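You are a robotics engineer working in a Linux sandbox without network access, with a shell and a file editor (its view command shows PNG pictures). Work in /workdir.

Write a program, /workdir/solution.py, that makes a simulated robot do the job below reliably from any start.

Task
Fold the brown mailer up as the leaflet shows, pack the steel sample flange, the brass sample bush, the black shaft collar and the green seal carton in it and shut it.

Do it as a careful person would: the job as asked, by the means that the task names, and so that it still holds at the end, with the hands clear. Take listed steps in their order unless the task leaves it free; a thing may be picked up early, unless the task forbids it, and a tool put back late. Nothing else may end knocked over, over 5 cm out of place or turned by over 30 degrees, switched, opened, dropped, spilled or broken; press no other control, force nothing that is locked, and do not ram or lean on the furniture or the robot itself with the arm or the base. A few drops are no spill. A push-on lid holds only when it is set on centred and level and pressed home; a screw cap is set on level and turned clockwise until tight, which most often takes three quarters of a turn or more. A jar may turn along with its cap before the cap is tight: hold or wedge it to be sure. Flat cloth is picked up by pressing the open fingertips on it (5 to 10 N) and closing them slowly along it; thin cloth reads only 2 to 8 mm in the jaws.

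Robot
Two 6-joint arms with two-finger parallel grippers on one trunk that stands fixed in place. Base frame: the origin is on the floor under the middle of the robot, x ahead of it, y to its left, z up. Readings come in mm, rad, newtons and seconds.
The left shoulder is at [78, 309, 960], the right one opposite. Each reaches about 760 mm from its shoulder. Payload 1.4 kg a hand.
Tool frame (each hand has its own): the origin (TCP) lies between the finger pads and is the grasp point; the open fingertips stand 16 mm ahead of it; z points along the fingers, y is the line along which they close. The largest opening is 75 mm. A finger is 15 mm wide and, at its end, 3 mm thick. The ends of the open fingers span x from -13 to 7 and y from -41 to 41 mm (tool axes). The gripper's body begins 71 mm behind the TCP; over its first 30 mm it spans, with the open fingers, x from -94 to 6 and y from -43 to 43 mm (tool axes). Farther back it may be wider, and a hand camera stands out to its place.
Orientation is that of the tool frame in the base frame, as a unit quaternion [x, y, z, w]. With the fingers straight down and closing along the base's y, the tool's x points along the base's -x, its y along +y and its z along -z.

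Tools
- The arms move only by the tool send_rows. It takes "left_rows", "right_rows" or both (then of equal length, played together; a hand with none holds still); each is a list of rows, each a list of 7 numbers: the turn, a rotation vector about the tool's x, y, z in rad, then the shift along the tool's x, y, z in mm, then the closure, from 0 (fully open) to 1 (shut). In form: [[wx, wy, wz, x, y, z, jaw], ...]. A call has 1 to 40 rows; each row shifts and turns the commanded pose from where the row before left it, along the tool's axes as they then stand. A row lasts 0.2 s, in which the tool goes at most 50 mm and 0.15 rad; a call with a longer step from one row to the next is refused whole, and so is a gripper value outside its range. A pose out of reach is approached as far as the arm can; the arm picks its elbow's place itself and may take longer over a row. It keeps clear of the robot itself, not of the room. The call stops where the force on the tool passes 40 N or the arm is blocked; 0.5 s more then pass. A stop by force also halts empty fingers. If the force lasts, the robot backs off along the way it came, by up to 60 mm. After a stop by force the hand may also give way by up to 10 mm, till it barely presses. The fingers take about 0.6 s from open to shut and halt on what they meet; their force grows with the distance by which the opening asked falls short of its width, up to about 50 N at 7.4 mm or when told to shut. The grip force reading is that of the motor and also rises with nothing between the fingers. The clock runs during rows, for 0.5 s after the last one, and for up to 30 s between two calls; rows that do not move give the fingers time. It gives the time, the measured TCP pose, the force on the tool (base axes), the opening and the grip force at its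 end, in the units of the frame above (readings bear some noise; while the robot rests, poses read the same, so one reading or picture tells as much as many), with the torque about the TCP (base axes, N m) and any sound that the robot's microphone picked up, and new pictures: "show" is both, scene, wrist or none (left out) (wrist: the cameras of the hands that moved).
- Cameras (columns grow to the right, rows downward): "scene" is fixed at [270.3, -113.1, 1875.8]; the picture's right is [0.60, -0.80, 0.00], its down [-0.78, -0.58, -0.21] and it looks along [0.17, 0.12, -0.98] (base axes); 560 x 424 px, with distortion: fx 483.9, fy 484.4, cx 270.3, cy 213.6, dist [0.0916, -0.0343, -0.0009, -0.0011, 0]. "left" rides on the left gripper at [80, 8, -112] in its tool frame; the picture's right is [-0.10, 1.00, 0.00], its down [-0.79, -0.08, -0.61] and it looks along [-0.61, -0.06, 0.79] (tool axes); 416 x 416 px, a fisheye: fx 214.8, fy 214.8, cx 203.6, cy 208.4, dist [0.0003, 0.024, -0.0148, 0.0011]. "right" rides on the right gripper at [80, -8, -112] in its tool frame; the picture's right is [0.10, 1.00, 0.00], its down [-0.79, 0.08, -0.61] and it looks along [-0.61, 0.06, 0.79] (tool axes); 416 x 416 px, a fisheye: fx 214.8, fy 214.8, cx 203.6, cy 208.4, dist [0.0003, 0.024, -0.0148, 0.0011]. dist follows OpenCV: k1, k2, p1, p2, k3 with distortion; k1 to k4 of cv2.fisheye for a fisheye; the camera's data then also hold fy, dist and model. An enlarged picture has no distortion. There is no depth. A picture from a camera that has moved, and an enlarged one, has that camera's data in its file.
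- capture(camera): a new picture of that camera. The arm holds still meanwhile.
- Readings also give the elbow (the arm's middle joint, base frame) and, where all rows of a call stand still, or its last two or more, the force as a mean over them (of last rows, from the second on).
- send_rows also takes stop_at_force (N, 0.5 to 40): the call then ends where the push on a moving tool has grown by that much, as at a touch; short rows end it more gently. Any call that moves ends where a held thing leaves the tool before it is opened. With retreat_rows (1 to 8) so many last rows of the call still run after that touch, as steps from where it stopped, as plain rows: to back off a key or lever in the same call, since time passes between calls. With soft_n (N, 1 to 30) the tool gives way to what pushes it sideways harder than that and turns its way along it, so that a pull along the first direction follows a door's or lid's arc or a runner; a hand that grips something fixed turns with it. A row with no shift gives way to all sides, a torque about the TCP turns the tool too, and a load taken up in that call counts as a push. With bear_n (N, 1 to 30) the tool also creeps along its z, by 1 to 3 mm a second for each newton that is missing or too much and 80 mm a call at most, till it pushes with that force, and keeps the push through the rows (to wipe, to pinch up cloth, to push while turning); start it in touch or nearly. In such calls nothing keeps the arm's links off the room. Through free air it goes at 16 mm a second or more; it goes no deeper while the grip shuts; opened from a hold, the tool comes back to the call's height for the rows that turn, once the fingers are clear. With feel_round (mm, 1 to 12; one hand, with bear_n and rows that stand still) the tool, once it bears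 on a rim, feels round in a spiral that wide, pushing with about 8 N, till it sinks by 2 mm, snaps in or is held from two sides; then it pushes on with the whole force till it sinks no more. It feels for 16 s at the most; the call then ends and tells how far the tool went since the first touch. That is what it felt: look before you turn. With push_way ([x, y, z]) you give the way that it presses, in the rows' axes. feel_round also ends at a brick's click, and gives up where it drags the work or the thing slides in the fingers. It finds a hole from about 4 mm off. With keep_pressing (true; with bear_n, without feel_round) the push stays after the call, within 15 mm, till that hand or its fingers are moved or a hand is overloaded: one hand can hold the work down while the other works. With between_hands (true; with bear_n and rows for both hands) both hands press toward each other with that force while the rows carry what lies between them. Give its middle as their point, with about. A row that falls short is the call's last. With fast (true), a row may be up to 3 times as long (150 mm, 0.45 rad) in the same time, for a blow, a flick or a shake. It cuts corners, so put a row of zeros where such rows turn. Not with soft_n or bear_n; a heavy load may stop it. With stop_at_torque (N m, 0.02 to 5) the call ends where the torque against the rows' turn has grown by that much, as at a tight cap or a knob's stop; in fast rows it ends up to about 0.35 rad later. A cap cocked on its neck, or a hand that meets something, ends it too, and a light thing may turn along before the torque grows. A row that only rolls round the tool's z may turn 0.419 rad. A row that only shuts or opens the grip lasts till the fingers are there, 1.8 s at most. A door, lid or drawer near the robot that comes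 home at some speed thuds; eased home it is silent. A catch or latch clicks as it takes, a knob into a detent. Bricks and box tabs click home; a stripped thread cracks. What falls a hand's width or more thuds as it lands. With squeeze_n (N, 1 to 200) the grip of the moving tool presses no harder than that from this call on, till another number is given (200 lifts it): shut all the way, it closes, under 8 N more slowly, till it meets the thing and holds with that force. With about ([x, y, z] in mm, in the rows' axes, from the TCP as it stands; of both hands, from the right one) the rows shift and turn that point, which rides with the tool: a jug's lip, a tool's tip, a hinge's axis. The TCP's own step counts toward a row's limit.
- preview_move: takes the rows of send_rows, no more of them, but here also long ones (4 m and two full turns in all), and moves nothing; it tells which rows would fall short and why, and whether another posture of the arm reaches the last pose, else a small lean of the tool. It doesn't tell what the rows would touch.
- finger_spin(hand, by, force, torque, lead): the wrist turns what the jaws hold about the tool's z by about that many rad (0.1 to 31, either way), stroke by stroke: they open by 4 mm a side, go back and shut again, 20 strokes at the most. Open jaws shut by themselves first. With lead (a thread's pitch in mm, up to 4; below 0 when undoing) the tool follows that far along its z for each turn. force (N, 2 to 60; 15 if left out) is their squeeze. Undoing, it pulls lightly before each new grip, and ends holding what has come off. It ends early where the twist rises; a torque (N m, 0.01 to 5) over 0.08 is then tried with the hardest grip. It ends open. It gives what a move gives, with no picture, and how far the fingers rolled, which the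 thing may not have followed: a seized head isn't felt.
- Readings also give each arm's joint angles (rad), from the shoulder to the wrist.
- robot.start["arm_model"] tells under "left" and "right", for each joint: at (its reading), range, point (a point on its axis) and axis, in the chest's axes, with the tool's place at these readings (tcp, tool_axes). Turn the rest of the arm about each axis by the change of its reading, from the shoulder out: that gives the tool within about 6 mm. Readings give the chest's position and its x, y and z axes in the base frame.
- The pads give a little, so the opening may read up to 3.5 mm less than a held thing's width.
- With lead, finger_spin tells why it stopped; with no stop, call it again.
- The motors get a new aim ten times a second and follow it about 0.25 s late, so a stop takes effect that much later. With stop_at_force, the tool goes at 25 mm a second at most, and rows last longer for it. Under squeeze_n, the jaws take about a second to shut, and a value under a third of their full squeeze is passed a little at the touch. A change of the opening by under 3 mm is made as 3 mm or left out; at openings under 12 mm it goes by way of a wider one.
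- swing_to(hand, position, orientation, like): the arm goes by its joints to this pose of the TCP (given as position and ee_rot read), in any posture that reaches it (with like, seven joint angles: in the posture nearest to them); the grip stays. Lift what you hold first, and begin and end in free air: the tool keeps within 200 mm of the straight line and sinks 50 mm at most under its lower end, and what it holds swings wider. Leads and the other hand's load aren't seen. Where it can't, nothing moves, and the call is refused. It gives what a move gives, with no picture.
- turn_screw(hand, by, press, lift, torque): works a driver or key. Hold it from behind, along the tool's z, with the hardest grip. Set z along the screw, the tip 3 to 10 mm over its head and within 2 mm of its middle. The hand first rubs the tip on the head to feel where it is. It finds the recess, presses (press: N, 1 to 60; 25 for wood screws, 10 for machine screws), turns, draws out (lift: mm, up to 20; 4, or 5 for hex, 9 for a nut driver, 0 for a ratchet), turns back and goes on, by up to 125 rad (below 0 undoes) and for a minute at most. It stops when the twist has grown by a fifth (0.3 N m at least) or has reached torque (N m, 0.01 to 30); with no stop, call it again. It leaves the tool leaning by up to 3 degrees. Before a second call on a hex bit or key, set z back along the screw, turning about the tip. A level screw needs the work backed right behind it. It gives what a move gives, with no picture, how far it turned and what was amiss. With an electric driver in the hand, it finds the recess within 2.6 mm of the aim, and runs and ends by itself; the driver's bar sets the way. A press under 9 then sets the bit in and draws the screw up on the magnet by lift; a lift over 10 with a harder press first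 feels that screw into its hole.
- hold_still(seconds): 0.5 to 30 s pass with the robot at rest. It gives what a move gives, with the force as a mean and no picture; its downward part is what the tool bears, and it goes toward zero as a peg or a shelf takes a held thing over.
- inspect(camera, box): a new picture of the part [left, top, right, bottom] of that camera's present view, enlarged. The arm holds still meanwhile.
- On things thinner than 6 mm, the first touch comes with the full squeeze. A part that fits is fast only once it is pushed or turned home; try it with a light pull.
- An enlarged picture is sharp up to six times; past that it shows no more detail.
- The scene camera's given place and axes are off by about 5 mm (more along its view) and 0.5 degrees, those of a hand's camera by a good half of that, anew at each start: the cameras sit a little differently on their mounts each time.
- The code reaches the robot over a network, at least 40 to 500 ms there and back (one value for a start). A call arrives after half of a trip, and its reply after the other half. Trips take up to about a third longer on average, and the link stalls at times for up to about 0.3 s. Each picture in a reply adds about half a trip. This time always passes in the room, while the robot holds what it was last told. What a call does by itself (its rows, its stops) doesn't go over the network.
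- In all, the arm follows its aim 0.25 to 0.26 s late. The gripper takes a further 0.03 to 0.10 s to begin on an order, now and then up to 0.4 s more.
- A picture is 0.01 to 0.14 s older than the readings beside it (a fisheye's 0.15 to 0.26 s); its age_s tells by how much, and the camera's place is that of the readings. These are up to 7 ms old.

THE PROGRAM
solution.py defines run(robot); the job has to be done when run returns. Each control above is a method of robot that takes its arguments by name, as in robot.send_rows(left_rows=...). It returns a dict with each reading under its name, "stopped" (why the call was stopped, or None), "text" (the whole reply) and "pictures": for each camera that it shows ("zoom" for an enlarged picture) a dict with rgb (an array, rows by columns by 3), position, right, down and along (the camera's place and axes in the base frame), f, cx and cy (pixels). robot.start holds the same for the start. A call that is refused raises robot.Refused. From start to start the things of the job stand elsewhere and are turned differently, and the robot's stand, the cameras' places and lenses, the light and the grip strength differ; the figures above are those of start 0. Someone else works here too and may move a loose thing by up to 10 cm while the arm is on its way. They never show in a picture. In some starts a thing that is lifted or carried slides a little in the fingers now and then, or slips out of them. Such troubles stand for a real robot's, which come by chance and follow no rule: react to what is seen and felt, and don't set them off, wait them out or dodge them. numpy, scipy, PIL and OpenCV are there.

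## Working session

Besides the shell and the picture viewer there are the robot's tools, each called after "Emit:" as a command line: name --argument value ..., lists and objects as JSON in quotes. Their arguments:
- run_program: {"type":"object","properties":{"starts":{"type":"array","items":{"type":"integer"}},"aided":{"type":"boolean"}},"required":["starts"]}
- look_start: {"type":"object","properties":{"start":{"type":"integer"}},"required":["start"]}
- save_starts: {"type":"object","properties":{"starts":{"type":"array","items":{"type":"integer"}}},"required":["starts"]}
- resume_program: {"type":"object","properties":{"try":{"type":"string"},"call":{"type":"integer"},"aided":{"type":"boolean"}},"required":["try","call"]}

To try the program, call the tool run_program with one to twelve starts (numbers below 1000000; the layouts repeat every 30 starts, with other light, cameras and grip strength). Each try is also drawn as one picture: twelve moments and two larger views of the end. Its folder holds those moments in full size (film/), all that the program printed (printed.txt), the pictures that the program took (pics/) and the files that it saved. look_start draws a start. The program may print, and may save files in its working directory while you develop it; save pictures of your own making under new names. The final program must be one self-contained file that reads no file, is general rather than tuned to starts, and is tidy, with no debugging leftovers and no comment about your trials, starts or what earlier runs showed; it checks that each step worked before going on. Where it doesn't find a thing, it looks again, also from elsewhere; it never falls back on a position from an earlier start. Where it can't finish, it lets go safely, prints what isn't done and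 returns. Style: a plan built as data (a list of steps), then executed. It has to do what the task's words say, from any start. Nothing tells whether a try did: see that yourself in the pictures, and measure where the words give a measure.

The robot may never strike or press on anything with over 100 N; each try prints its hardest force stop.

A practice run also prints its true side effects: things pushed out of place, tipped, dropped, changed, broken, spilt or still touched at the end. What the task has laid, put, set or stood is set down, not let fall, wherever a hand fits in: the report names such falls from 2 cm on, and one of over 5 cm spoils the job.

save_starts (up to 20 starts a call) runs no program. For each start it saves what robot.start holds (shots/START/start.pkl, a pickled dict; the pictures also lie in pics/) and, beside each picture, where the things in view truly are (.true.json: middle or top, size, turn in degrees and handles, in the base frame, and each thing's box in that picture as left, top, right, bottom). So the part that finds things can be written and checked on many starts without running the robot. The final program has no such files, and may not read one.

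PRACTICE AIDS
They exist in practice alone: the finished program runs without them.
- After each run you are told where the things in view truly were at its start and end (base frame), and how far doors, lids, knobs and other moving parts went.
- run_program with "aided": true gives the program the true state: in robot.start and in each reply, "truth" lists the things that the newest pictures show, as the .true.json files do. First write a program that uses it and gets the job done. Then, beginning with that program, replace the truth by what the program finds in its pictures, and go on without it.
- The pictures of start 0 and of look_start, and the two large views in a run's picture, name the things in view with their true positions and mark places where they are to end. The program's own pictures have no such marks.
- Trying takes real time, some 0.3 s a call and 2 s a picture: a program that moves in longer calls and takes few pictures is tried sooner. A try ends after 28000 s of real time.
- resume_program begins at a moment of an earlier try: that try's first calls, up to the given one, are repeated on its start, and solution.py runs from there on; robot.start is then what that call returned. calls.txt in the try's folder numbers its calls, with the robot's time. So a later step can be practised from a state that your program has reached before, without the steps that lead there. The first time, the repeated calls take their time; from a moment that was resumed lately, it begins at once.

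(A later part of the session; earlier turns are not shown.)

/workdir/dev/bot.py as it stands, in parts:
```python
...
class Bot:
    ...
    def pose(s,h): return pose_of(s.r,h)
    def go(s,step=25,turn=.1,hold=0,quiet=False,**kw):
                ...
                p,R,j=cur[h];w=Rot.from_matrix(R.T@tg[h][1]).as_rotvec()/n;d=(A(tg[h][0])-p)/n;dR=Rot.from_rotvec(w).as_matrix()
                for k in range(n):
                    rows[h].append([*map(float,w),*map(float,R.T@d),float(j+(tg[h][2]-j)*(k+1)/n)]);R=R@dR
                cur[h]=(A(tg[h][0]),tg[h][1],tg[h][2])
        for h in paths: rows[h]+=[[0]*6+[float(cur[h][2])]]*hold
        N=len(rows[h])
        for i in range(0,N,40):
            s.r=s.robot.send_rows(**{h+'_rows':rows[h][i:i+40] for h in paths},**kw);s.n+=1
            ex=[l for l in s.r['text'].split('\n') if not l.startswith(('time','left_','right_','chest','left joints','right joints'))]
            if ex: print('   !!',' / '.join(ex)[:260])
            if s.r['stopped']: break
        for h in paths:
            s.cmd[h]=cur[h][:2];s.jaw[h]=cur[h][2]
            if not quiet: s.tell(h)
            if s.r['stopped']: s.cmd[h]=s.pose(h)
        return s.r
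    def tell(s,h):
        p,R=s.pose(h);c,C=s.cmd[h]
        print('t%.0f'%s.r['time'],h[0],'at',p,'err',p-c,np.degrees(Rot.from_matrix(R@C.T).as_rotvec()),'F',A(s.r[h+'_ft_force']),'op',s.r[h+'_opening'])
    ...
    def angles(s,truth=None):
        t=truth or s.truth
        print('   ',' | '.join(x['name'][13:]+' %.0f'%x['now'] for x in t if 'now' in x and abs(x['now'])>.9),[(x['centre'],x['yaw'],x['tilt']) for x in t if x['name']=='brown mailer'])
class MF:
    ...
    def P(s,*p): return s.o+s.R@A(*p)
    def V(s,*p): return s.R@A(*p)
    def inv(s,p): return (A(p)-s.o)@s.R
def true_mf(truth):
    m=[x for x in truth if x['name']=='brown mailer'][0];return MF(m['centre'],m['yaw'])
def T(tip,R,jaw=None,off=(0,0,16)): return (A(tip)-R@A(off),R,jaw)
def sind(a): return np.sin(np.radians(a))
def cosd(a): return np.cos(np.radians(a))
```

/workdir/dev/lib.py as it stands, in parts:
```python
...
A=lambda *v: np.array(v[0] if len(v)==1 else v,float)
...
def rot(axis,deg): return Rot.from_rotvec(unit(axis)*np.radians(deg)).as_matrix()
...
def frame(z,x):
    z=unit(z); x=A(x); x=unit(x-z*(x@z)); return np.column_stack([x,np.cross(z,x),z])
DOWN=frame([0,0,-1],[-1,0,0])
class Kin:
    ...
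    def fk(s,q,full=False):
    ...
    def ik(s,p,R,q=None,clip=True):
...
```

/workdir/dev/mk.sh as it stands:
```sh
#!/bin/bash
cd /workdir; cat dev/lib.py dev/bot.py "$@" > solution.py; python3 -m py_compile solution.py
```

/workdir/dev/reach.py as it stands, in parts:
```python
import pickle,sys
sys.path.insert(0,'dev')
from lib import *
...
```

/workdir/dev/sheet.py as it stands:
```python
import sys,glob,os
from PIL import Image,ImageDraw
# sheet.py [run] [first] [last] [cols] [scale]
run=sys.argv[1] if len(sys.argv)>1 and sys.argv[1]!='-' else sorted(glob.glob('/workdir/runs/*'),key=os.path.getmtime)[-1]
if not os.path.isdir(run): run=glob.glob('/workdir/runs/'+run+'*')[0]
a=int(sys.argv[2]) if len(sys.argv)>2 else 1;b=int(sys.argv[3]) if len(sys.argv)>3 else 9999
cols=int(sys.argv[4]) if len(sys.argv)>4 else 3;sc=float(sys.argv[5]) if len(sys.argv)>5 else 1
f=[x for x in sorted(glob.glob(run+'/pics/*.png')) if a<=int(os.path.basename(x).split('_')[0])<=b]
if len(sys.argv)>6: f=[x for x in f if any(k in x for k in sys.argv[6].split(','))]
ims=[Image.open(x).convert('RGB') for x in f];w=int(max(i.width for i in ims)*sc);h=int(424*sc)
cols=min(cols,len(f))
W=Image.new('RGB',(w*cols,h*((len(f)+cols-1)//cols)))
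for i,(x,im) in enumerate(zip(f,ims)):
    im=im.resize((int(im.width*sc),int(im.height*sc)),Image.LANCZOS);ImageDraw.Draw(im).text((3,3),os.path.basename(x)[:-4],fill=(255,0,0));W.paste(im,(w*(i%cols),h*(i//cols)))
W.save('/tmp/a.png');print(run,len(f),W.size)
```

Emit:
run_program --starts '[14]' --aided true

```text
start 14: the program ran to its end; ended at 36 s after 21 calls; force stops 0; side effects: sample box is still touched; picture: runs/007_start14/film.png
truly, at the start (base frame, mm): brown mailer middle [414.0, -15.0, 721.0], turned -84.0 degrees; steel sample flange middle [363.0, 288.0, 729.0], turned -167.0 degrees; brown mailer inside top [418.0, -15.0, 723.0], turned -84.0 degrees; brass sample bush middle [500.0, 265.0, 730.0], turned 93.0 degrees; black shaft collar middle [505.0, -233.0, 729.0], turned 64.0 degrees; green seal carton middle [566.0, -346.0, 729.0], turned -19.0 degrees; brown mailer left front ear middle [324.0, 89.0, 721.0], turned to -0.0 degrees (shut 90.0, open 0.0); brown mailer left outer wall middle [402.0, 107.0, 721.0], turned to -0.0 degrees (shut 90.0, open 0.0); brown mailer left wall top middle [398.0, 139.0, 721.0], turned to -0.0 degrees (shut 90.0, open 0.0); brown mailer left inner wall middle [395.0, 170.0, 721.0], turned to -0.0 degrees (shut 90.0, open 0.0); brown mailer front wall middle [334.0, -23.0, 721.0], turned to 0.0 degrees (shut 90.0, open 0.0); brown mailer left back ear middle [481.0, 105.0, 721.0], turned to 0.0 degrees (shut 90.0, open 0.0); brown mailer back wall middle [494.0, -7.0, 721.0], turned to -0.0 degrees (shut 90.0, open 0.0); brown mailer right front ear middle [347.0, -135.0, 721.0], turned to -0.0 degrees (shut 90.0, open 0.0); brown mailer left lid wing middle [563.0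, 104.0, 721.0], turned to 0.0 degrees (shut 90.0, open 0.0); brown mailer right outer wall middle [427.0, -137.0, 721.0], turned to -0.0 degrees (shut 90.0, open 0.0)
truly, at the end (base frame, mm): brown mailer middle [424.0, -21.0, 721.0], turned -82.0 degrees; steel sample flange middle [363.0, 288.0, 729.0], turned -167.0 degrees; brown mailer inside top [428.0, -21.0, 723.0], turned -82.0 degrees; brass sample bush middle [500.0, 265.0, 730.0], turned 93.0 degrees; black shaft collar middle [516.0, -235.0, 729.0], turned 57.0 degrees; green seal carton middle [566.0, -346.0, 729.0], turned -19.0 degrees; brown mailer left outer wall middle [407.0, 100.0, 721.0], turned to 0.0 degrees (shut 90.0, open 0.0); brown mailer left back ear middle [487.0, 101.0, 722.0], turned to 0.0 degrees (shut 90.0, open 0.0); brown mailer left wall top middle [403.0, 132.0, 722.0], turned to -0.0 degrees (shut 90.0, open 0.0); brown mailer right front ear middle [361.0, -144.0, 722.0], turned to 0.0 degrees (shut 90.0, open 0.0); brown mailer left front ear middle [330.0, 79.0, 722.0], turned to 0.0 degrees (shut 90.0, open 0.0); brown mailer front wall middle [344.0, -32.0, 722.0], turned to 0.1 degrees (shut 90.0, open 0.0); brown mailer back wall middle [504.0, -10.0, 721.0], turned to 0.0 degrees (shut 90.0, open 0.0); brown mailer left inner wall middle [398.0, 163.0, 722.0], turned to -0.0 degrees (shut 90.0, open 0.0); brown mailer left lid wing middle [568.0, 102.0, 722.0], turned to 0.0 degrees (shut 90.0, open 0.0); brown mailer right outer wall middle [440.0, -143.0, 722.0], turned to 0.2 degrees (shut 90.0, open 0.0)
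truly, parts that move: brown mailer left front ear turns from 90 (shut) to 0 (open) degrees: -0 at the start, -0 to -0 on the way, 0 at the end; brown mailer left outer wall turns from 90 (shut) to 0 (open) degrees: -0 at the start, -0 to -0 on the way, 0 at the end; brown mailer left wall top turns from 90 (shut) to 0 (open) degrees: -0 at the start, -0 to -0 on the way, -0 at the end; brown mailer left inner wall turns from 90 (shut) to 0 (open) degrees: -0 at the start, -0 to -0 on the way, -0 at the end; brown mailer front wall turns from 90 (shut) to 0 (open) degrees: 0 at the start, 0 to 0.2 on the way, 0.1 at the end; brown mailer left back ear turns from 90 (shut) to 0 (open) degrees: 0 at the start, 0 to 0 on the way, 0 at the end; brown mailer back wall turns from 90 (shut) to 0 (open) degrees: -0 at the start, -0 to -0 on the way, 0 at the end; brown mailer right front ear turns from 90 (shut) to 0 (open) degrees: -0 at the start, -0 to -0 on the way, 0 at the end
t8 l at [422.8  60.6 736.5] err [ 7.1 -4.2 25.4] [-1.7 -0.7 -0.2] F [-4.1  4.5 11.3] op 0.0
t8 r at [309.1 -92.7 742.2] err [0.  3.7 4.8] [ 0.8  0.2 -0. ] F [-0.9  0.9  3.5] op 37.0
t11 r at [338.3 -97.4 740.8] err [-20.5  -6.2   1.4] [-0.5  4.3 -0.2] F [-5.  -1.8  8. ] op 37.2
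     [([422.0, -20.0, 721.0], -83.0, 0)]
      tip [ 74.  -97.6   0.3]
t12 r at [340.2 -97.7 741.3] err [-18.6  -6.5  -8.1] [-0.8  3.8  0.2] F [-2.5 -1.8 -0.4] op 37.2
     [([423.0, -21.0, 721.0], -82.0, 0)]
      tip [ 74.7 -95.6   0.7]
t14 r at [341.  -98.1 742.2] err [-17.8  -6.9 -15.2] [-0.9  3.6  0.1] F [-2.5 -0.1 -1.4] op 37.2
     [([423.0, -21.0, 721.0], -82.0, 0)]
      tip [ 75.2 -94.8   1.6]
t16 r at [353.5 -90.9 757.2] err [ -7.3   0.1 -10.2] [0.2 1.5 0.1] F [ 0.3 -0.7 -0.8] op 37.0
     [([424.0, -21.0, 721.0], -82.0, 0)]
      tip [ 69.  -80.8  16.1]
t18 r at [358.2 -91.5 768.8] err [ -7.6  -1.  -10.6] [0.2 1.3 0.1] F [-0.2  0.8 -1.2] op 37.0
     [([424.0, -21.0, 721.0], -82.0, 0)]
      tip [ 70.2 -76.1  27.6]
t20 r at [371.2 -89.5 780.6] err [-7.5 -0.4 -8.8] [0.1 1.2 0. ] F [-0.2 -0.3 -1.2] op 37.0
     [([424.0, -21.0, 721.0], -82.0, 0)]
      tip [ 69.5 -62.9  39.4]
t22 r at [384.7 -87.6 788.3] err [-3.9  0.5 -3.1] [ 0.5  0.2 -0.1] F [-0.5 -0.7  0.1] op 37.0
     [([424.0, -21.0, 721.0], -82.0, 0)]
      tip [ 68.9 -48.9  46.9]
t25 r at [306.7 -98.1 786.9] err [-2.4 -1.7 -4.5] [-0.5  1.2  0.4] F [ 1.5  0.7 -1. ] op 37.0
     [([424.0, -21.0, 721.0], -82.0, 0)]
      tip [  71.7 -128.    45.7]
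     [([424.0, -21.0, 721.0], -82.0, 0)]
      tip [  71.7 -128.    45.7]
```

```bash
cd /workdir; python3 dev/sheet.py - 1 99 5 0.8
```

```text
/workdir/runs/007_start14 9 (1660, 678)
```

View /tmp/a.png

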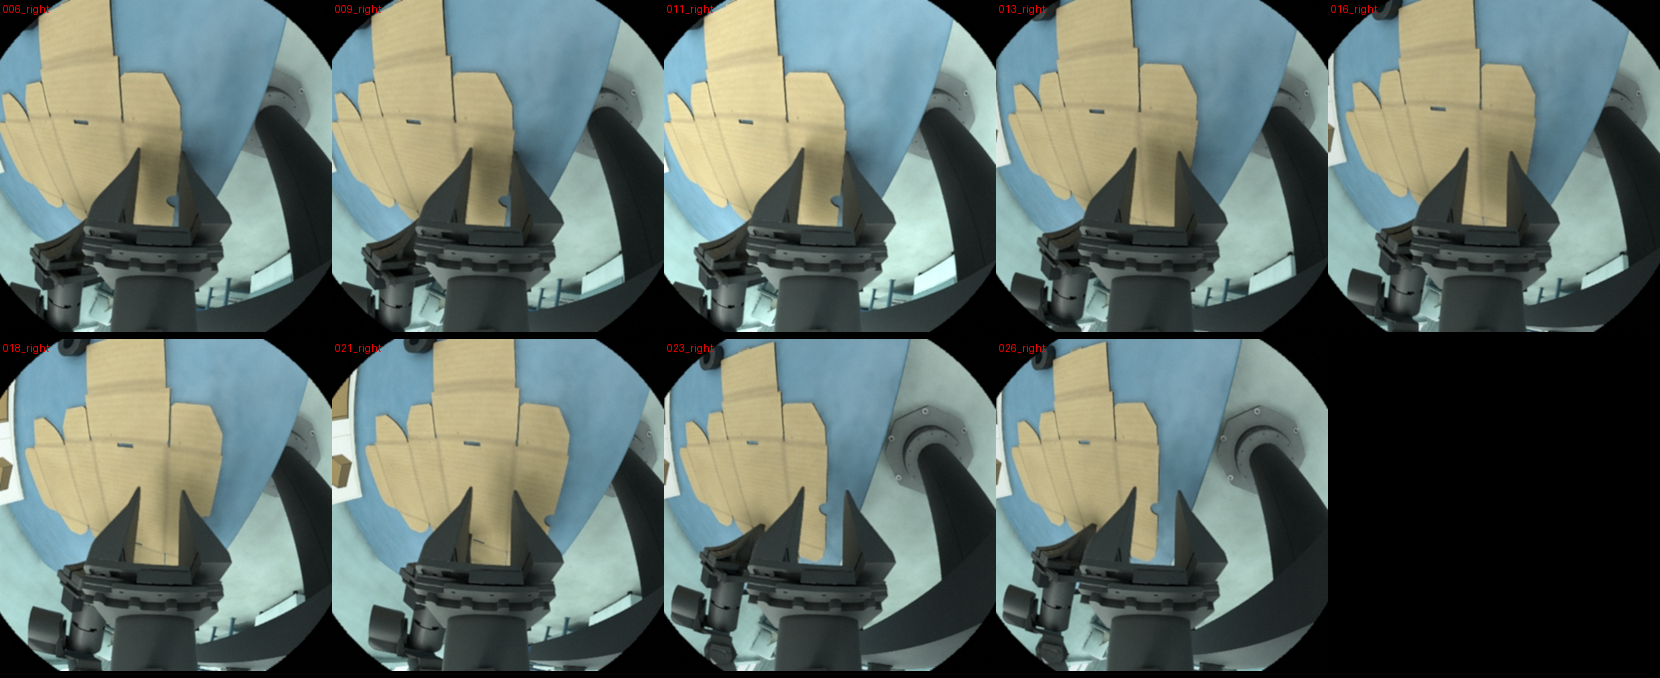

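```bash
cd /workdir; cat > dev/t3.py <<'EOF'
def run(robot):
    b=Bot(robot);M=true_mf(robot.start['truth'])
    Rl=frame(M.V(sind(15),0,-cosd(15)),M.V(-1,0,0))
    b.go(left=T(M.P(0,0,120),Rl,0),right=(A(350,-300,900),DOWN),quiet=True)
    b.go(left=T(M.P(0,0,20),Rl,0),quiet=True)
    b.go(left=T(M.P(-5,0,-45),Rl,0),step=8)
    def tip(): p,R=b.pose('right');print('      tip',M.inv(p+R@A(off)))
    def look(): 
        r=robot.capture(camera='right');b.angles(r['truth']);tip()
    for al in (0,25,50):
        Rr=frame(M.V(-sind(al),0,-cosd(al)),M.V(0,-1,0))
        sg=np.sign(Rr[:,1]@M.V(1,0,0));off=(0,sg*37.5*.3,16)
        if al==0: off=(0,-sg*40.5,16)
        j=.7 if al else 0
        print('ALPHA',al)
        b.go(right=T(M.P(235,-25,60),Rr,j,off),quiet=True)
        b.go(right=[T(M.P(235,-25,15),Rr,j,off),T(M.P(230,-25,-2),Rr,j,off)],step=8,quiet=True)
        b.go(right=T(M.P(165,-25,0),Rr,j,off),step=5);look()
        for u,w in ((165,15),(165,30),(160,45)):
            b.go(right=T(M.P(u,-25,w),Rr,j,off),step=5);look()
        b.go(right=T(M.P(235,-25,60),Rr,j,off),quiet=True)
EOF
dev/mk.sh dev/t3.py
```

```text
(no output)
```

Emit:
run_program --starts '[14]' --aided true

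```text
start 14: the program ran to its end; ended at 55 s after 36 calls; force stops 0; side effects: sample box is still touched; picture: runs/008_start14/film.png
truly, at the start (base frame, mm): brown mailer middle [414.0, -15.0, 721.0], turned -84.0 degrees; steel sample flange middle [363.0, 288.0, 729.0], turned -167.0 degrees; brown mailer inside top [418.0, -15.0, 723.0], turned -84.0 degrees; brass sample bush middle [500.0, 265.0, 730.0], turned 93.0 degrees; black shaft collar middle [505.0, -233.0, 729.0], turned 64.0 degrees; green seal carton middle [566.0, -346.0, 729.0], turned -19.0 degrees; brown mailer left front ear middle [324.0, 89.0, 721.0], turned to -0.0 degrees (shut 90.0, open 0.0); brown mailer left outer wall middle [402.0, 107.0, 721.0], turned to -0.0 degrees (shut 90.0, open 0.0); brown mailer left wall top middle [398.0, 139.0, 721.0], turned to -0.0 degrees (shut 90.0, open 0.0); brown mailer left inner wall middle [395.0, 170.0, 721.0], turned to -0.0 degrees (shut 90.0, open 0.0); brown mailer front wall middle [334.0, -23.0, 721.0], turned to 0.0 degrees (shut 90.0, open 0.0); brown mailer left back ear middle [481.0, 105.0, 721.0], turned to 0.0 degrees (shut 90.0, open 0.0); brown mailer back wall middle [494.0, -7.0, 721.0], turned to -0.0 degrees (shut 90.0, open 0.0); brown mailer right front ear middle [347.0, -135.0, 721.0], turned to -0.0 degrees (shut 90.0, open 0.0); brown mailer left lid wing middle [563.0, 104.0, 721.0], turned to 0.0 degrees (shut 90.0, open 0.0); brown mailer right outer wall middle [427.0, -137.0, 721.0], turned to -0.0 degrees (shut 90.0, open 0.0)
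truly, at the end (base frame, mm): brown mailer middle [415.0, -14.0, 721.0], turned -84.0 degrees; steel sample flange middle [363.0, 288.0, 729.0], turned -167.0 degrees; brown mailer inside top [419.0, -14.0, 723.0], turned -84.0 degrees; brass sample bush middle [500.0, 265.0, 730.0], turned 93.0 degrees; black shaft collar middle [505.0, -233.0, 729.0], turned 64.0 degrees; green seal carton middle [566.0, -346.0, 729.0], turned -19.0 degrees; brown mailer back wall middle [495.0, -6.0, 722.0], turned to -0.0 degrees (shut 90.0, open 0.0); brown mailer front wall middle [335.0, -23.0, 722.0], turned to 0.1 degrees (shut 90.0, open 0.0); brown mailer right inner wall middle [436.0, -199.0, 727.0], turned to 6.4 degrees (shut 90.0, open 0.0); brown mailer right wall top middle [432.0, -168.0, 723.0], turned to -0.1 degrees (shut 90.0, open 0.0); brown mailer left outer wall middle [402.0, 107.0, 722.0], turned to 0.0 degrees (shut 90.0, open 0.0); brown mailer right outer wall middle [429.0, -136.0, 722.0], turned to 1.5 degrees (shut 90.0, open 0.0); brown mailer left back ear middle [481.0, 106.0, 722.0], turned to 0.0 degrees (shut 90.0, open 0.0); brown mailer right back ear middle [506.0, -117.0, 722.0], turned to 0.0 degrees (shut 90.0, open 0.0); brown mailer left front ear middle [324.0, 89.0, 722.0], turned to 0.0 degrees (shut 90.0, open 0.0); brown mailer right front ear middle [349.0, -135.0, 722.0], turned to 0.0 degrees (shut 90.0, open 0.0)
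truly, parts that move: brown mailer left front ear turns from 90 (shut) to 0 (open) degrees: -0 at the start, -0 to -0 on the way, 0 at the end; brown mailer left outer wall turns from 90 (shut) to 0 (open) degrees: -0 at the start, -0 to -0 on the way, 0 at the end; brown mailer left wall top turns from 90 (shut) to 0 (open) degrees: -0 at the start, -0 to -0 on the way, -0 at the end; brown mailer left inner wall turns from 90 (shut) to 0 (open) degrees: -0 at the start, -0 to -0 on the way, -0 at the end; brown mailer front wall turns from 90 (shut) to 0 (open) degrees: 0 at the start, 0 to 0.1 on the way, 0.1 at the end; brown mailer left back ear turns from 90 (shut) to 0 (open) degrees: 0 at the start, 0 to 0 on the way, 0 at the end; brown mailer back wall turns from 90 (shut) to 0 (open) degrees: -0 at the start, -0 to -0 on the way, -0 at the end; brown mailer right front ear turns from 90 (shut) to 0 (open) degrees: -0 at the start, -0 to -0 on the way, 0 at the end
t8 l at [414.9  -9.9 738.3] err [ 1.9 -4.  47.8] [-0.5 -0.1  0.6] F [-3.4  4.5 17. ] op 75.0
ALPHA 0
t16 r at [ 412.  -225.5  739.3] err [ 1.4 -3.5  3.3] [-0.3 -0.6  0.4] F [-1.9 -0.2  0.6] op 75.0
     [([414.0, -15.0, 721.0], -84.0, 0)]
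      tip [168.7 -24.1   3. ]
t18 r at [ 406.2 -225.4  741.8] err [-4.4 -3.4 -9.2] [-0.6  0.9  0.5] F [ 0.   0.2 -1.2] op 75.0
     [([414.0, -15.0, 721.0], -84.0, 0)]
      tip [168.1 -30.4   5.4]
t20 r at [ 406.8 -224.7  756.7] err [-3.8 -2.7 -9.3] [-0.6  0.8  0.5] F [ 0.7 -1.1 -1.2] op 75.0
     [([414.0, -15.0, 721.0], -84.0, 0)]
      tip [167.5 -29.7  20.3]
t22 r at [ 406.3 -221.1  771.3] err [-3.8 -4.1 -9.7] [-0.6  1.1  0.5] F [-0.3 -0.5 -1.1] op 75.0
     [([414.0, -15.0, 721.0], -84.0, 0)]
      tip [163.8 -29.9  34.9]
ALPHA 25
t32 r at [ 413.6 -220.1  738.5] err [  7.6 -41.8  -0.8] [-7.4 -1.  -0.6] F [  1.5 -11.    6.9] op 22.6
     [([414.0, -15.0, 721.0], -84.0, 0)]
      tip [209.9 -21.8  -0.1]
t33 r at [ 413.5 -219.9  740.5] err [  7.5 -41.6 -13.8] [-8.  -1.2 -0.3] F [ 4.9 -8.5 -2.2] op 22.8
     [([414.0, -15.0, 721.0], -84.0, 0)]
      tip [209.8 -21.8   1.9]
t35 r at [ 413.1 -218.4  755.1] err [  7.1 -40.1 -14.2] [-8.1 -1.5 -0. ] F [ 3.7 -7.9 -1. ] op 22.6
    right inner wall 7 | right wall top 7 [([415.0, -15.0, 721.0], -84.0, 0)]
      tip [208.3 -21.9  16.5]
t37 r at [ 412.3 -210.8  772.6] err [  6.8 -37.5 -11.7] [-7.7 -1.8  0.2] F [ 0.3 -9.   2.4] op 22.6
    right inner wall 20 | right wall top 15 [([415.0, -15.0, 721.0], -84.0, 0)]
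      tip [200.6 -21.8  34. ]
ALPHA 50
t47 r at [ 417.5 -223.6  740.3] err [ 10.6 -36.9   1.4] [-4.8 -0.9 -2.4] F [  1.4 -15.3   6.6] op 22.4
    right inner wall 6 [([415.0, -15.0, 721.0], -84.0, 0)]
      tip [204.4 -18.    1. ]
t49 r at [ 416.3 -223.3  741.2] err [  9.4 -36.6 -12.7] [-6.1 -1.3 -1.5] F [  2.4 -13.2   1.7] op 22.6
    right inner wall 7 [([415.0, -15.0, 721.0], -84.0, 0)]
      tip [204.4 -19.2   1.9]
t51 r at [ 417.  -220.7  751.8] err [ 10.1 -34.  -17.1] [-6.5 -2.3 -1.1] F [  3.2 -10.8   0.4] op 22.6
    right inner wall 12 | right wall top 5 [([415.0, -15.0, 721.0], -84.0, 0)]
      tip [202.1 -17.9  12.4]
t53 r at [ 413.1 -193.7  775.8] err [  6.7 -12.   -8.1] [-3.  -2.   0.7] F [ 0.8 -1.5 -0.7] op 22.0
    right inner wall 16 | right wall top 9 | right outer wall 17 [([415.0, -14.0, 721.0], -84.0, 0)]
      tip [173.7 -19.1  36.7]
```

```bash
cd /workdir; python3 dev/sheet.py - 1 99 4 0.8
```

```text
/workdir/runs/008_start14 12 (1328, 1017)
```

View /tmp/a.png

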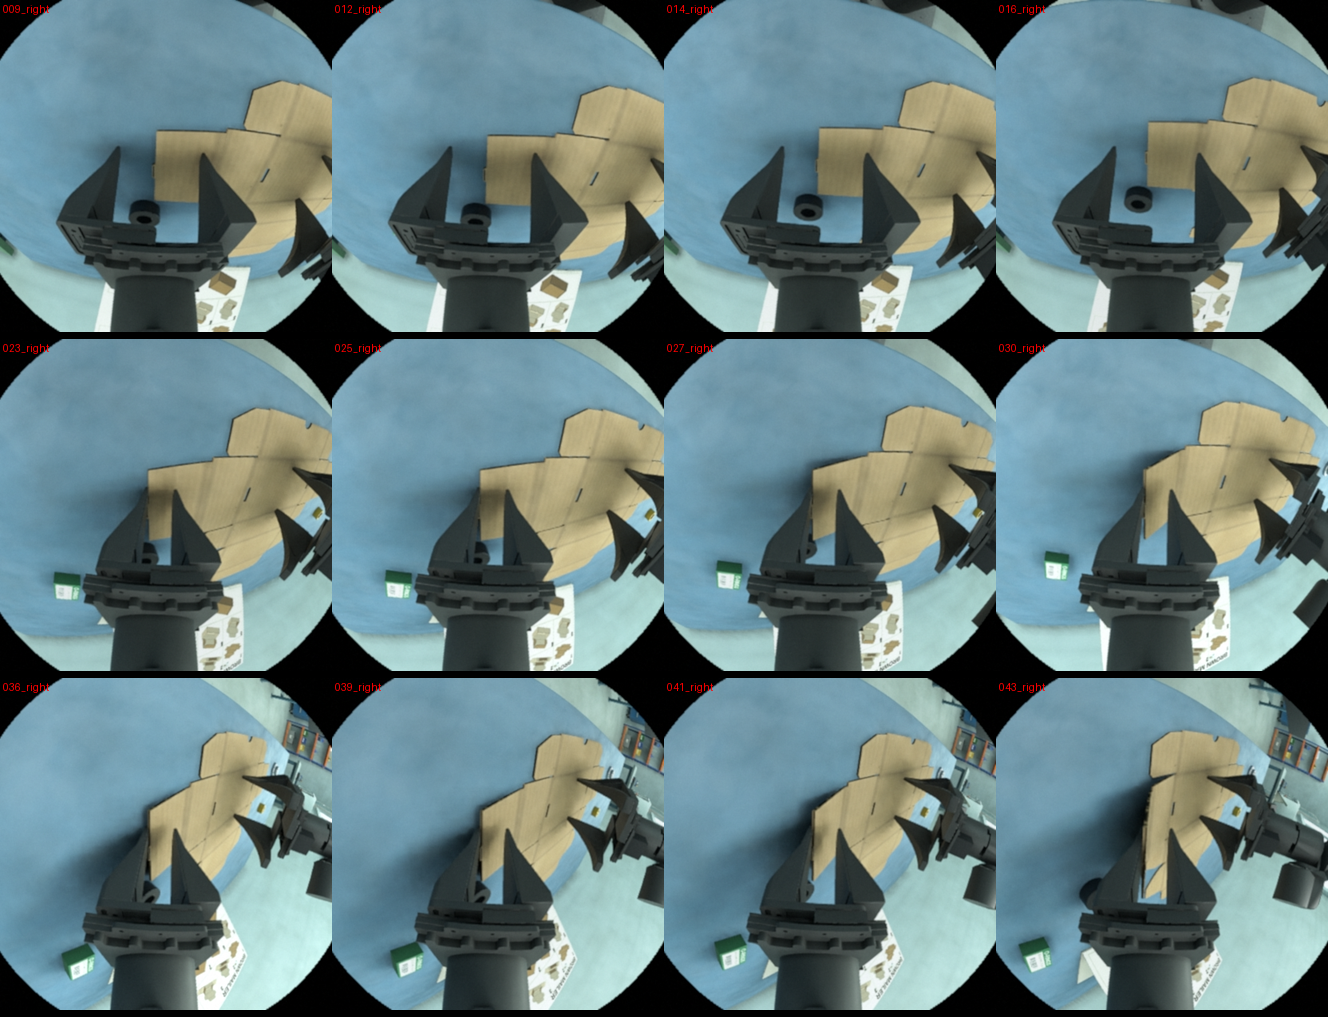

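```bash
cd /workdir
python3 - <<'EOF'
s=open('dev/bot.py').read()
s=s.replace("""            if s.r['stopped']: break
""","""            if s.r['stopped']: break
""").replace("""            if not quiet: s.tell(h)
""","""            if not quiet: s.tell(h)
            s.log.append((h,s.cmd[h],{k:v for k,v in s.r.items() if k!='pictures'}));pickle.dump(s.log,open('log.pkl','wb'))
""").replace("s.n=0","s.n=0;s.log=[];s.truth=None").replace("t=truth or s.truth","t=truth or s.r['truth']")
open('dev/bot.py','w').write('import pickle\n'+s)
EOF
cat > dev/t4.py <<'EOF'
def run(robot):
    b=Bot(robot);M=true_mf(robot.start['truth'])
    Rl=frame(M.V(sind(25),0,-cosd(25)),M.V(-1,0,0))
    al=25;U=60
    Rr=frame(M.V(0,sind(al),-cosd(al)),M.V(1,0,0))
    sg=np.sign(Rr[:,1]@M.V(0,-1,0));j=.7;off=(0,sg*37.5*(1-j),16)
    b.go(left=T(M.P(-72,10,100),Rl,0),right=T(M.P(U,-125,100),Rr,j,off),quiet=True)
    b.go(left=T(M.P(-72,10,15),Rl,0),right=T(M.P(U,-125,15),Rr,j,off),quiet=True)
    b.go(left=T(M.P(-80,10,-50),Rl,0),right=T(M.P(U,-122,-4),Rr,j,off),step=10)
    def look(pic=False):
        if pic: b.r['truth']=robot.capture(camera='right')['truth']
        p,R=b.pose('right');print('      tip',M.inv(p+R@A(off)),end='');b.angles()
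    b.go(right=T(M.P(U,-65,-2),Rr,j,off),step=8);look(1)
    for v,w in ((-65,16),(-65,30),(-62,42)):
        b.go(right=T(M.P(U,v,w),Rr,j,off),step=5);look()
    look(1)
    b.go(right=T(M.P(U,-125,40),Rr,j,off),step=10,quiet=True);look(1)
    off=(0,0,16);j=1
    b.go(right=T(M.P(U,-125,10),Rr,j,off),step=10,quiet=True)
    for th in (60,90,110,130):
        b.go(right=[T(M.P(U,-51.5-45*cosd(a),45*sind(a)+4),Rr,j,off) for a in range(20,th+1,10)],step=10);look()
        b.go(right=T(M.P(U,-115,35),Rr,j,off),step=10,quiet=True);look()
    look(1)
    b.r=robot.hold_still(seconds=5);look()
EOF
dev/mk.sh dev/t4.py
```

```text
(no output)
```

Emit:
run_program --starts '[14]' --aided true

```text
start 14: the program ran to its end; ended at 48 s after 22 calls; force stops 1, the hardest at 40 N; side effects: sample box is still touched; picture: runs/009_start14/film.png
truly, at the start (base frame, mm): brown mailer middle [414.0, -15.0, 721.0], turned -84.0 degrees; steel sample flange middle [363.0, 288.0, 729.0], turned -167.0 degrees; brown mailer inside top [418.0, -15.0, 723.0], turned -84.0 degrees; brass sample bush middle [500.0, 265.0, 730.0], turned 93.0 degrees; black shaft collar middle [505.0, -233.0, 729.0], turned 64.0 degrees; green seal carton middle [566.0, -346.0, 729.0], turned -19.0 degrees; brown mailer left front ear middle [324.0, 89.0, 721.0], turned to -0.0 degrees (shut 90.0, open 0.0); brown mailer left outer wall middle [402.0, 107.0, 721.0], turned to -0.0 degrees (shut 90.0, open 0.0); brown mailer left wall top middle [398.0, 139.0, 721.0], turned to -0.0 degrees (shut 90.0, open 0.0); brown mailer left inner wall middle [395.0, 170.0, 721.0], turned to -0.0 degrees (shut 90.0, open 0.0); brown mailer front wall middle [334.0, -23.0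, 721.0], turned to 0.0 degrees (shut 90.0, open 0.0); brown mailer left back ear middle [481.0, 105.0, 721.0], turned to 0.0 degrees (shut 90.0, open 0.0); brown mailer back wall middle [494.0, -7.0, 721.0], turned to -0.0 degrees (shut 90.0, open 0.0); brown mailer right front ear middle [347.0, -135.0, 721.0], turned to -0.0 degrees (shut 90.0, open 0.0); brown mailer left lid wing middle [563.0, 104.0, 721.0], turned to 0.0 degrees (shut 90.0, open 0.0); brown mailer right outer wall middle [427.0, -137.0, 721.0], turned to -0.0 degrees (shut 90.0, open 0.0)
truly, at the end (base frame, mm): brown mailer middle [419.0, -12.0, 721.0], turned -85.0 degrees; steel sample flange middle [363.0, 288.0, 729.0], turned -167.0 degrees; brown mailer inside top [423.0, -12.0, 723.0], turned -85.0 degrees; brass sample bush middle [500.0, 265.0, 730.0], turned 93.0 degrees; black shaft collar middle [505.0, -233.0, 729.0], turned 64.0 degrees; green seal carton middle [566.0, -346.0, 729.0], turned -19.0 degrees; brown mailer left outer wall middle [408.0, 110.0, 722.0], turned to 0.0 degrees (shut 90.0, open 0.0); brown mailer left back ear middle [488.0, 107.0, 722.0], turned to 0.0 degrees (shut 90.0, open 0.0); brown mailer left wall top middle [405.0, 142.0, 722.0], turned to -0.0 degrees (shut 90.0, open 0.0); brown mailer right front ear middle [350.0, -131.0, 722.0], turned to -0.0 degrees (shut 90.0, open 0.0); brown mailer front wall middle [339.0, -19.0, 722.0], turned to 0.1 degrees (shut 90.0, open 0.0); brown mailer left front ear middle [330.0, 93.0, 722.0], turned to 0.1 degrees (shut 90.0, open 0.0); brown mailer left inner wall middle [402.0, 173.0, 722.0], turned to -0.0 degrees (shut 90.0, open 0.0); brown mailer back wall middle [499.0, -5.0, 722.0], turned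 to -0.0 degrees (shut 90.0, open 0.0); brown mailer right outer wall middle [430.0, -134.0, 722.0], turned to 0.0 degrees (shut 90.0, open 0.0); brown mailer left lid wing middle [569.0, 105.0, 722.0], turned to 0.0 degrees (shut 90.0, open 0.0)
truly, parts that move: brown mailer left front ear turns from 90 (shut) to 0 (open) degrees: -0 at the start, -0 to 0.1 on the way, 0.1 at the end; brown mailer left outer wall turns from 90 (shut) to 0 (open) degrees: -0 at the start, -0 to 0.1 on the way, 0 at the end; brown mailer left wall top turns from 90 (shut) to 0 (open) degrees: -0 at the start, -0 to -0 on the way, -0 at the end; brown mailer left inner wall turns from 90 (shut) to 0 (open) degrees: -0 at the start, -0 to -0 on the way, -0 at the end; brown mailer front wall turns from 90 (shut) to 0 (open) degrees: 0 at the start, 0 to 0.1 on the way, 0.1 at the end; brown mailer left back ear turns from 90 (shut) to 0 (open) degrees: 0 at the start, 0 to 0 on the way, 0 at the end; brown mailer back wall turns from 90 (shut) to 0 (open) degrees: -0 at the start, -0 to -0 on the way, -0 at the end; brown mailer right front ear turns from 90 (shut) to 0 (open) degrees: -0 at the start, -0 to -0 on the way, -0 at the end
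); the commanded pose is now the measured one
t10 r at [308.1 -85.1 740.1] err [-50.9  -4.    2.8] [-0.7  1.8  0.8] F [-0.7  0.4 -0.3] op 22.0
      tip [  58.9 -116.7    1. ]     [([414.0, -15.0, 722.0], -84.0, 0)]
   !! stops so far: 1, the hardest at 40 N
t13 r at [357.8 -83.1 755.7] err [-1.2 -2.   0.4] [-0.  -0.3 -0.2] F [-1.1 -0.8 -0.8] op 22.0
      tip [ 61.9 -66.4  16.4]     [([414.0, -15.0, 721.0], -84.0, 0)]
   !! stops so far: 1, the hardest at 40 N
t15 r at [355.9 -86.4 761.2] err [-3.1 -5.3 -8.1] [-1.1  0.7 -0.2] F [-0.8  0.5 -1. ] op 22.0
      tip [ 65.3 -68.9  22. ]     [([414.0, -15.0, 721.0], -84.0, 0)]
   !! stops so far: 1, the hardest at 40 N
t16 r at [359.5 -84.  773. ] err [-2.5 -3.2 -8.3] [-1.   0.5 -0.4] F [-0.6  0.  -0.9] op 22.0
      tip [ 63.2 -65.1  33.8]     [([414.0, -15.0, 721.0], -84.0, 0)]
      tip [ 63.2 -65.1  33.8]     [([414.0, -15.0, 721.0], -84.0, 0)]
   !! stops so far: 1, the hardest at 40 N
      tip [  61.3 -125.    34.2]     [([414.0, -15.0, 721.0], -84.0, 0)]
   !! stops so far: 1, the hardest at 40 N
   !! stops so far: 1, the hardest at 40 N
t23 r at [337.5 -89.2 770.5] err [-2.5 -6.1 -7. ] [-0.9  0.3 -0.4] F [-0.3 -0.4 -0.9] op 0.0
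      tip [ 66.1 -77.2  36. ]     [([414.0, -15.0, 721.0], -84.0, 0)]
   !! stops so far: 1, the hardest at 40 N
      tip [  63.8 -115.7   28.8]     [([414.0, -15.0, 721.0], -84.0, 0)]
   !! stops so far: 1, the hardest at 40 N
t28 r at [361.5 -81.4 782.3] err [-0.8 -0.6 -1.2] [-0.1 -0.4 -0.5] F [-0.9 -0.9 -0.7] op 0.0
      tip [ 60.7 -52.3  47.9]     [([414.0, -15.0, 721.0], -84.0, 0)]
   !! stops so far: 1, the hardest at 40 N
      tip [  62.6 -115.9   29.9]     [([414.0, -15.0, 721.0], -84.0, 0)]
   !! stops so far: 1, the hardest at 40 N
t33 r at [375.4 -79.9 783.4] err [-2.2 -0.7  2.6] [-0.2 -0.1 -0.1] F [-3.2 -2.5  1.3] op 0.0
      tip [ 60.6 -38.4  48.9]     [([415.0, -15.0, 721.0], -84.0, 0)]
   !! stops so far: 1, the hardest at 40 N
      tip [  61.4 -115.    29.2]     [([415.0, -15.0, 721.0], -84.0, 0)]
   !! stops so far: 1, the hardest at 40 N
t39 r at [385.7 -74.7 781.8] err [-5.4  3.   8.8] [ 0.4 -0.3  0.9] F [-6.6 -4.   7.8] op 0.0
      tip [ 56.2 -27.5  47.3]     [([419.0, -10.0, 721.0], -85.0, 0)]
   !! stops so far: 1, the hardest at 40 N
      tip [  61.6 -115.1   29.5]     [([420.0, -10.0, 721.0], -85.0, 0)]
      tip [  61.6 -115.1   29.5]     [([420.0, -10.0, 721.0], -85.0, 0)]
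      tip [  61.6 -115.6   29.4]     [([419.0, -12.0, 721.0], -85.0, 0)]
```

```bash
cd /workdir; python3 dev/sheet.py - 1 99 4 0.8
```

```text
/workdir/runs/009_start14 4 (1328, 339)
```

View /tmp/a.png

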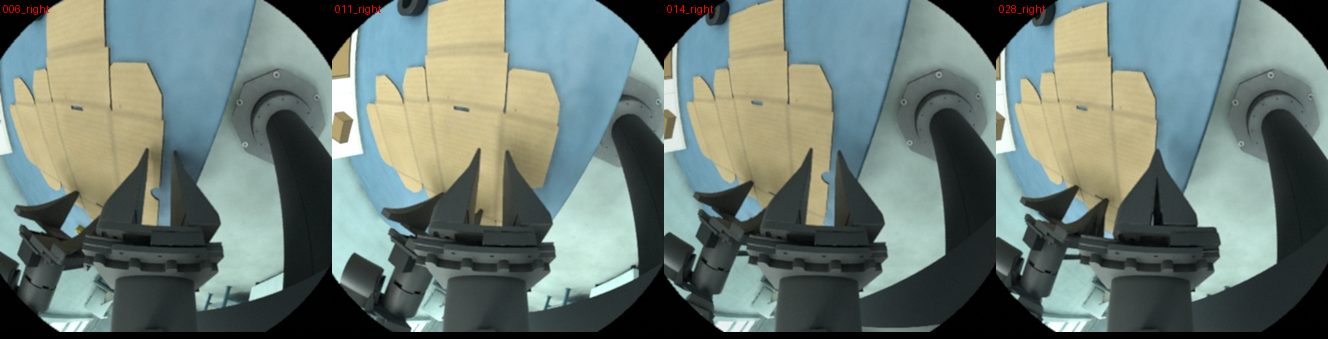

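```bash
cd /workdir; head -6 runs/009*/printed.txt | cut -c1-600; ls -la --time-style=full-iso runs/009* | head; python3 -c "
import pickle
L=pickle.load(open('runs/009_start14/log.pkl','rb'))
print(L[6][2]['text'][-700:])"
```

```text
t8 l at [417.6  66.7 735.8] err [ 2.7 -5.6 51.3] [-3.   1.9  1.2] F [-6.2 10.2 29.6] op 75.0
t8 r at [299.6 -86.3 740. ] err [-2.8  0.8  4.7] [ 0.2  0.2 -0. ] F [-2.9 -0.9  6.8] op 22.0
   !! stops so far: 1, the hardest at 40 N / stopped in row 5 (right hand): the force on the tool passed its limit at 40 N (the readings are from after the stop); the commanded pose is now the measured one
t10 r at [308.1 -85.1 740.1] err [-50.9  -4.    2.8] [-0.7  1.8  0.8] F [-0.7  0.4 -0.3] op 22.0
      tip [  58.9 -116.7    1. ]     [([414.0, -15.0, 722.0], -84.0, 0)]
   !! stops so far: 1, the hardest at 40 N
total 1188
drwxr-xr-x 4 agent agent    4096 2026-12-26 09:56:48.271686896 +0000 .
drwxr-xr-x 9 agent agent    4096 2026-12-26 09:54:43.731692489 +0000 ..
-rw-r--r-- 1 agent agent     420 1970-01-01 00:00:00.000000000 +0000 calls.txt
drwxr-xr-x 2 agent agent    4096 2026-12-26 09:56:48.255686897 +0000 film
-rw-r--r-- 1 agent agent 1092218 1970-01-01 00:00:00.000000000 +0000 film.png
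-rw-r--r-- 1 agent agent   86716 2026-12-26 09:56:06.726460548 +0000 log.pkl
drwxr-xr-x 2 agent agent    4096 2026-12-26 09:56:08.921777766 +0000 pics
-rw-r--r-- 1 agent agent    2846 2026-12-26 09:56:19.783688176 +0000 printed.txt
-rw-r--r-- 1 agent agent    7208 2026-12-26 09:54:43.739268369 +0000 solution.py
0.88]
left_elbow: [239.9, 202.9, 1149.0]
right_position: [308.1, -85.1, 740.1]
right_ee_rot: [0.733, -0.65, 0.136, -0.147]
right_ft_force: [-0.7, 0.4, -0.3]
right_moment: [0.02, 0.03, 0.01]
right_opening: 22.0
right_grasp_force: 0.1
right_joint angles: [0.956, 0.571, 0.0, 2.286, 0.014, 1.871, -0.777]
right_elbow: [153.9, -166.9, 1182.0]
right joints allow a turn about the tool's z of: [2.967, -1.222]
chest position: [-0.0, 0.0, 960.2]
chest axes: [[1.0, 0.0, 0.0], [0.0, 1.0, 0.0], [0.0, 0.0, 1.0]]
stops so far: 1, the hardest at 40 N
stopped in row 5 (right hand): the force on the tool passed its limit at 40 N (the readings are from after the stop); the commanded pose is now the measured one
```

```bash
cd /workdir; cat > dev/stiff.py <<'EOF'
import pickle,sys,glob
sys.path.insert(0,'dev')
from lib import *
np.set_printoptions(precision=2)
st=pickle.load(open('shots/14/start.pkl','rb'))
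K={h:Kin(st['arm_model'][h],A(st['chest position'])) for h in('left','right')}
L=pickle.load(open(sys.argv[1],'rb'))
for h,c,r in L:
    k=K[h];q=A(r[h+'_joint angles'])[k.k];qc,e=k.ik(*c,q)
    p,R,J,_=k.fk(q,True);J=J.copy();J[:3]/=1000
    tau=J.T@np.r_[r[h+'_ft_force'],r[h+'_moment']]
    print(h[0],'dq(mrad)',np.round((q-qc)*1000).astype(int),'tau',tau,'fkerr %.1f'%np.linalg.norm(p-r[h+'_position']))
EOF
python3 dev/stiff.py runs/009*/log.pkl
```

```text
l dq(mrad) [  1 -16   2  10   7   4] tau [-0.16 -0.29 -0.09  0.08  0.06  0.02] fkerr 0.4
r dq(mrad) [-10  -5  18  -1 -11   1] tau [-0.21  0.35  1.07  0.65  0.09  0.09] fkerr 0.3
l dq(mrad) [ -3 -17  -1   6   7  -1] tau [-0.16 -0.36 -0.06  0.1   0.07  0.04] fkerr 0.8
r dq(mrad) [ 2 -6  2 -2 -8  3] tau [-0.32  0.14  0.95  0.62  0.19  0.03] fkerr 0.5
l dq(mrad) [ -16 -127  -17  139  -58   22] tau [-1.72 -8.79 -1.36  2.27 -0.75  0.33] fkerr 0.3
r dq(mrad) [  6 -23   8  17  -6   8] tau [ 0.37 -1.41  0.07  0.35  0.22  0.03] fkerr 0.7
r dq(mrad) [106 -79 125  14  10  98] tau [ 0.26  0.11  0.08  0.03 -0.18  0.03] fkerr 0.1
r dq(mrad) [  1  -6  12 -10   7   2] tau [ 0.03  0.56  0.73  0.34 -0.08  0.03] fkerr 0.5
r dq(mrad) [-1 19  8 -9  5  2] tau [ 0.28  0.31  0.2   0.02 -0.2   0.1 ] fkerr 0.8
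r dq(mrad) [ 1 24  3 -8  7  7] tau [ 0.13  0.38  0.34  0.12 -0.09  0.03] fkerr 0.2
r dq(mrad) [ -9  24 -12   7 -11 -11] tau [ 0.15 -0.24 -0.82 -0.45 -0.07 -0.1 ] fkerr 0.8
r dq(mrad) [ -6  -8   0  -2 -12 -12] tau [ 0.06 -0.39 -0.08  0.07  0.11 -0.04] fkerr 0.6
r dq(mrad) [ -2  17  14 -15   7   2] tau [-0.09  0.37  0.37  0.13 -0.03  0.07] fkerr 0.3
r dq(mrad) [-11  20  -5   6 -13 -12] tau [ 0.15  0.21 -0.12 -0.12 -0.17 -0.06] fkerr 0.6
r dq(mrad) [  3   1   7 -11  10   8] tau [-0.1   0.42  0.62  0.26 -0.    0.08] fkerr 0.4
r dq(mrad) [ -8  17  -9   9 -11 -11] tau [ 0.27  0.06 -0.57 -0.36 -0.2  -0.06] fkerr 0.8
r dq(mrad) [  5 -13   7   8   7   6] tau [0.04 0.03 1.11 0.6  0.14 0.04] fkerr 0.5
r dq(mrad) [ -8  23 -16  13 -11  -9] tau [-0.01 -0.05 -0.91 -0.54 -0.12 -0.14] fkerr 0.4
r dq(mrad) [ 16 -37  18  10  -1   0] tau [ 0.73 -2.34  0.43  0.43  0.01 -0.04] fkerr 0.4
r dq(mrad) [ -8  22 -14  13 -11  -9] tau [-0.2   0.03 -0.25 -0.12  0.07 -0.15] fkerr 0.5
```

```bash
cd /workdir; python3 - <<'EOF'
s=open('dev/bot.py').read()
s=s.replace("'right joints'))]","'right joints','stops so far'))]")
open('dev/bot.py','w').write(s)
EOF
cat > dev/t5.py <<'EOF'
def run(robot):
    b=Bot(robot);rng=np.random.default_rng(1)
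    K={h:Kin(robot.start['arm_model'][h],A(robot.start['chest position'])) for h in('left','right')}
    RR=[frame([0,0,-1],[-1,0,0]),frame([.1,.5,-.85],[-1,0,0]),frame([.4,0,-.9],[0,-1,0]),frame([0,.7,-.7],[0,-1,0]),frame([-.3,.6,-.7],[1,-1,0]),frame([.5,.5,-.7],[-1,-1,0])]
    Mi=np.diag([1,-1,1.])
    for R in RR:
        p=A(400,-130,800)
        b.go(right=T(p,R,.7),left=T(Mi@p,Mi@R@Mi,.7),step=40,turn=.14,quiet=True,show='wrist')
    R=RR[0];p=A(420,-420,770)
    b.go(right=T(p,R,1),left=T(Mi@p,Mi@R@Mi,1),step=40,turn=.14,quiet=True)
    for d in ([0,0,-55],[0,0,-75],[0,0,-95],[20,0,-95],[-20,0,-95],[0,20,-95],[0,-20,-95],[0,0,-75],[0,0,0]):
        b.go(right=T(p+d,R,1),left=T(Mi@(p+d),Mi@R@Mi,1),step=12,quiet=True)
    for i in range(12):
        d=rng.normal(size=3)*15+[0,0,40];Q=rot(rng.normal(size=3),8)@R
        b.go(right=T(p+d,Q,1),left=T(Mi@(p+d),Mi@Q@Mi,1),step=[10,40][i%2],quiet=True)
EOF
dev/mk.sh dev/t5.py
```

```text
(no output)
```

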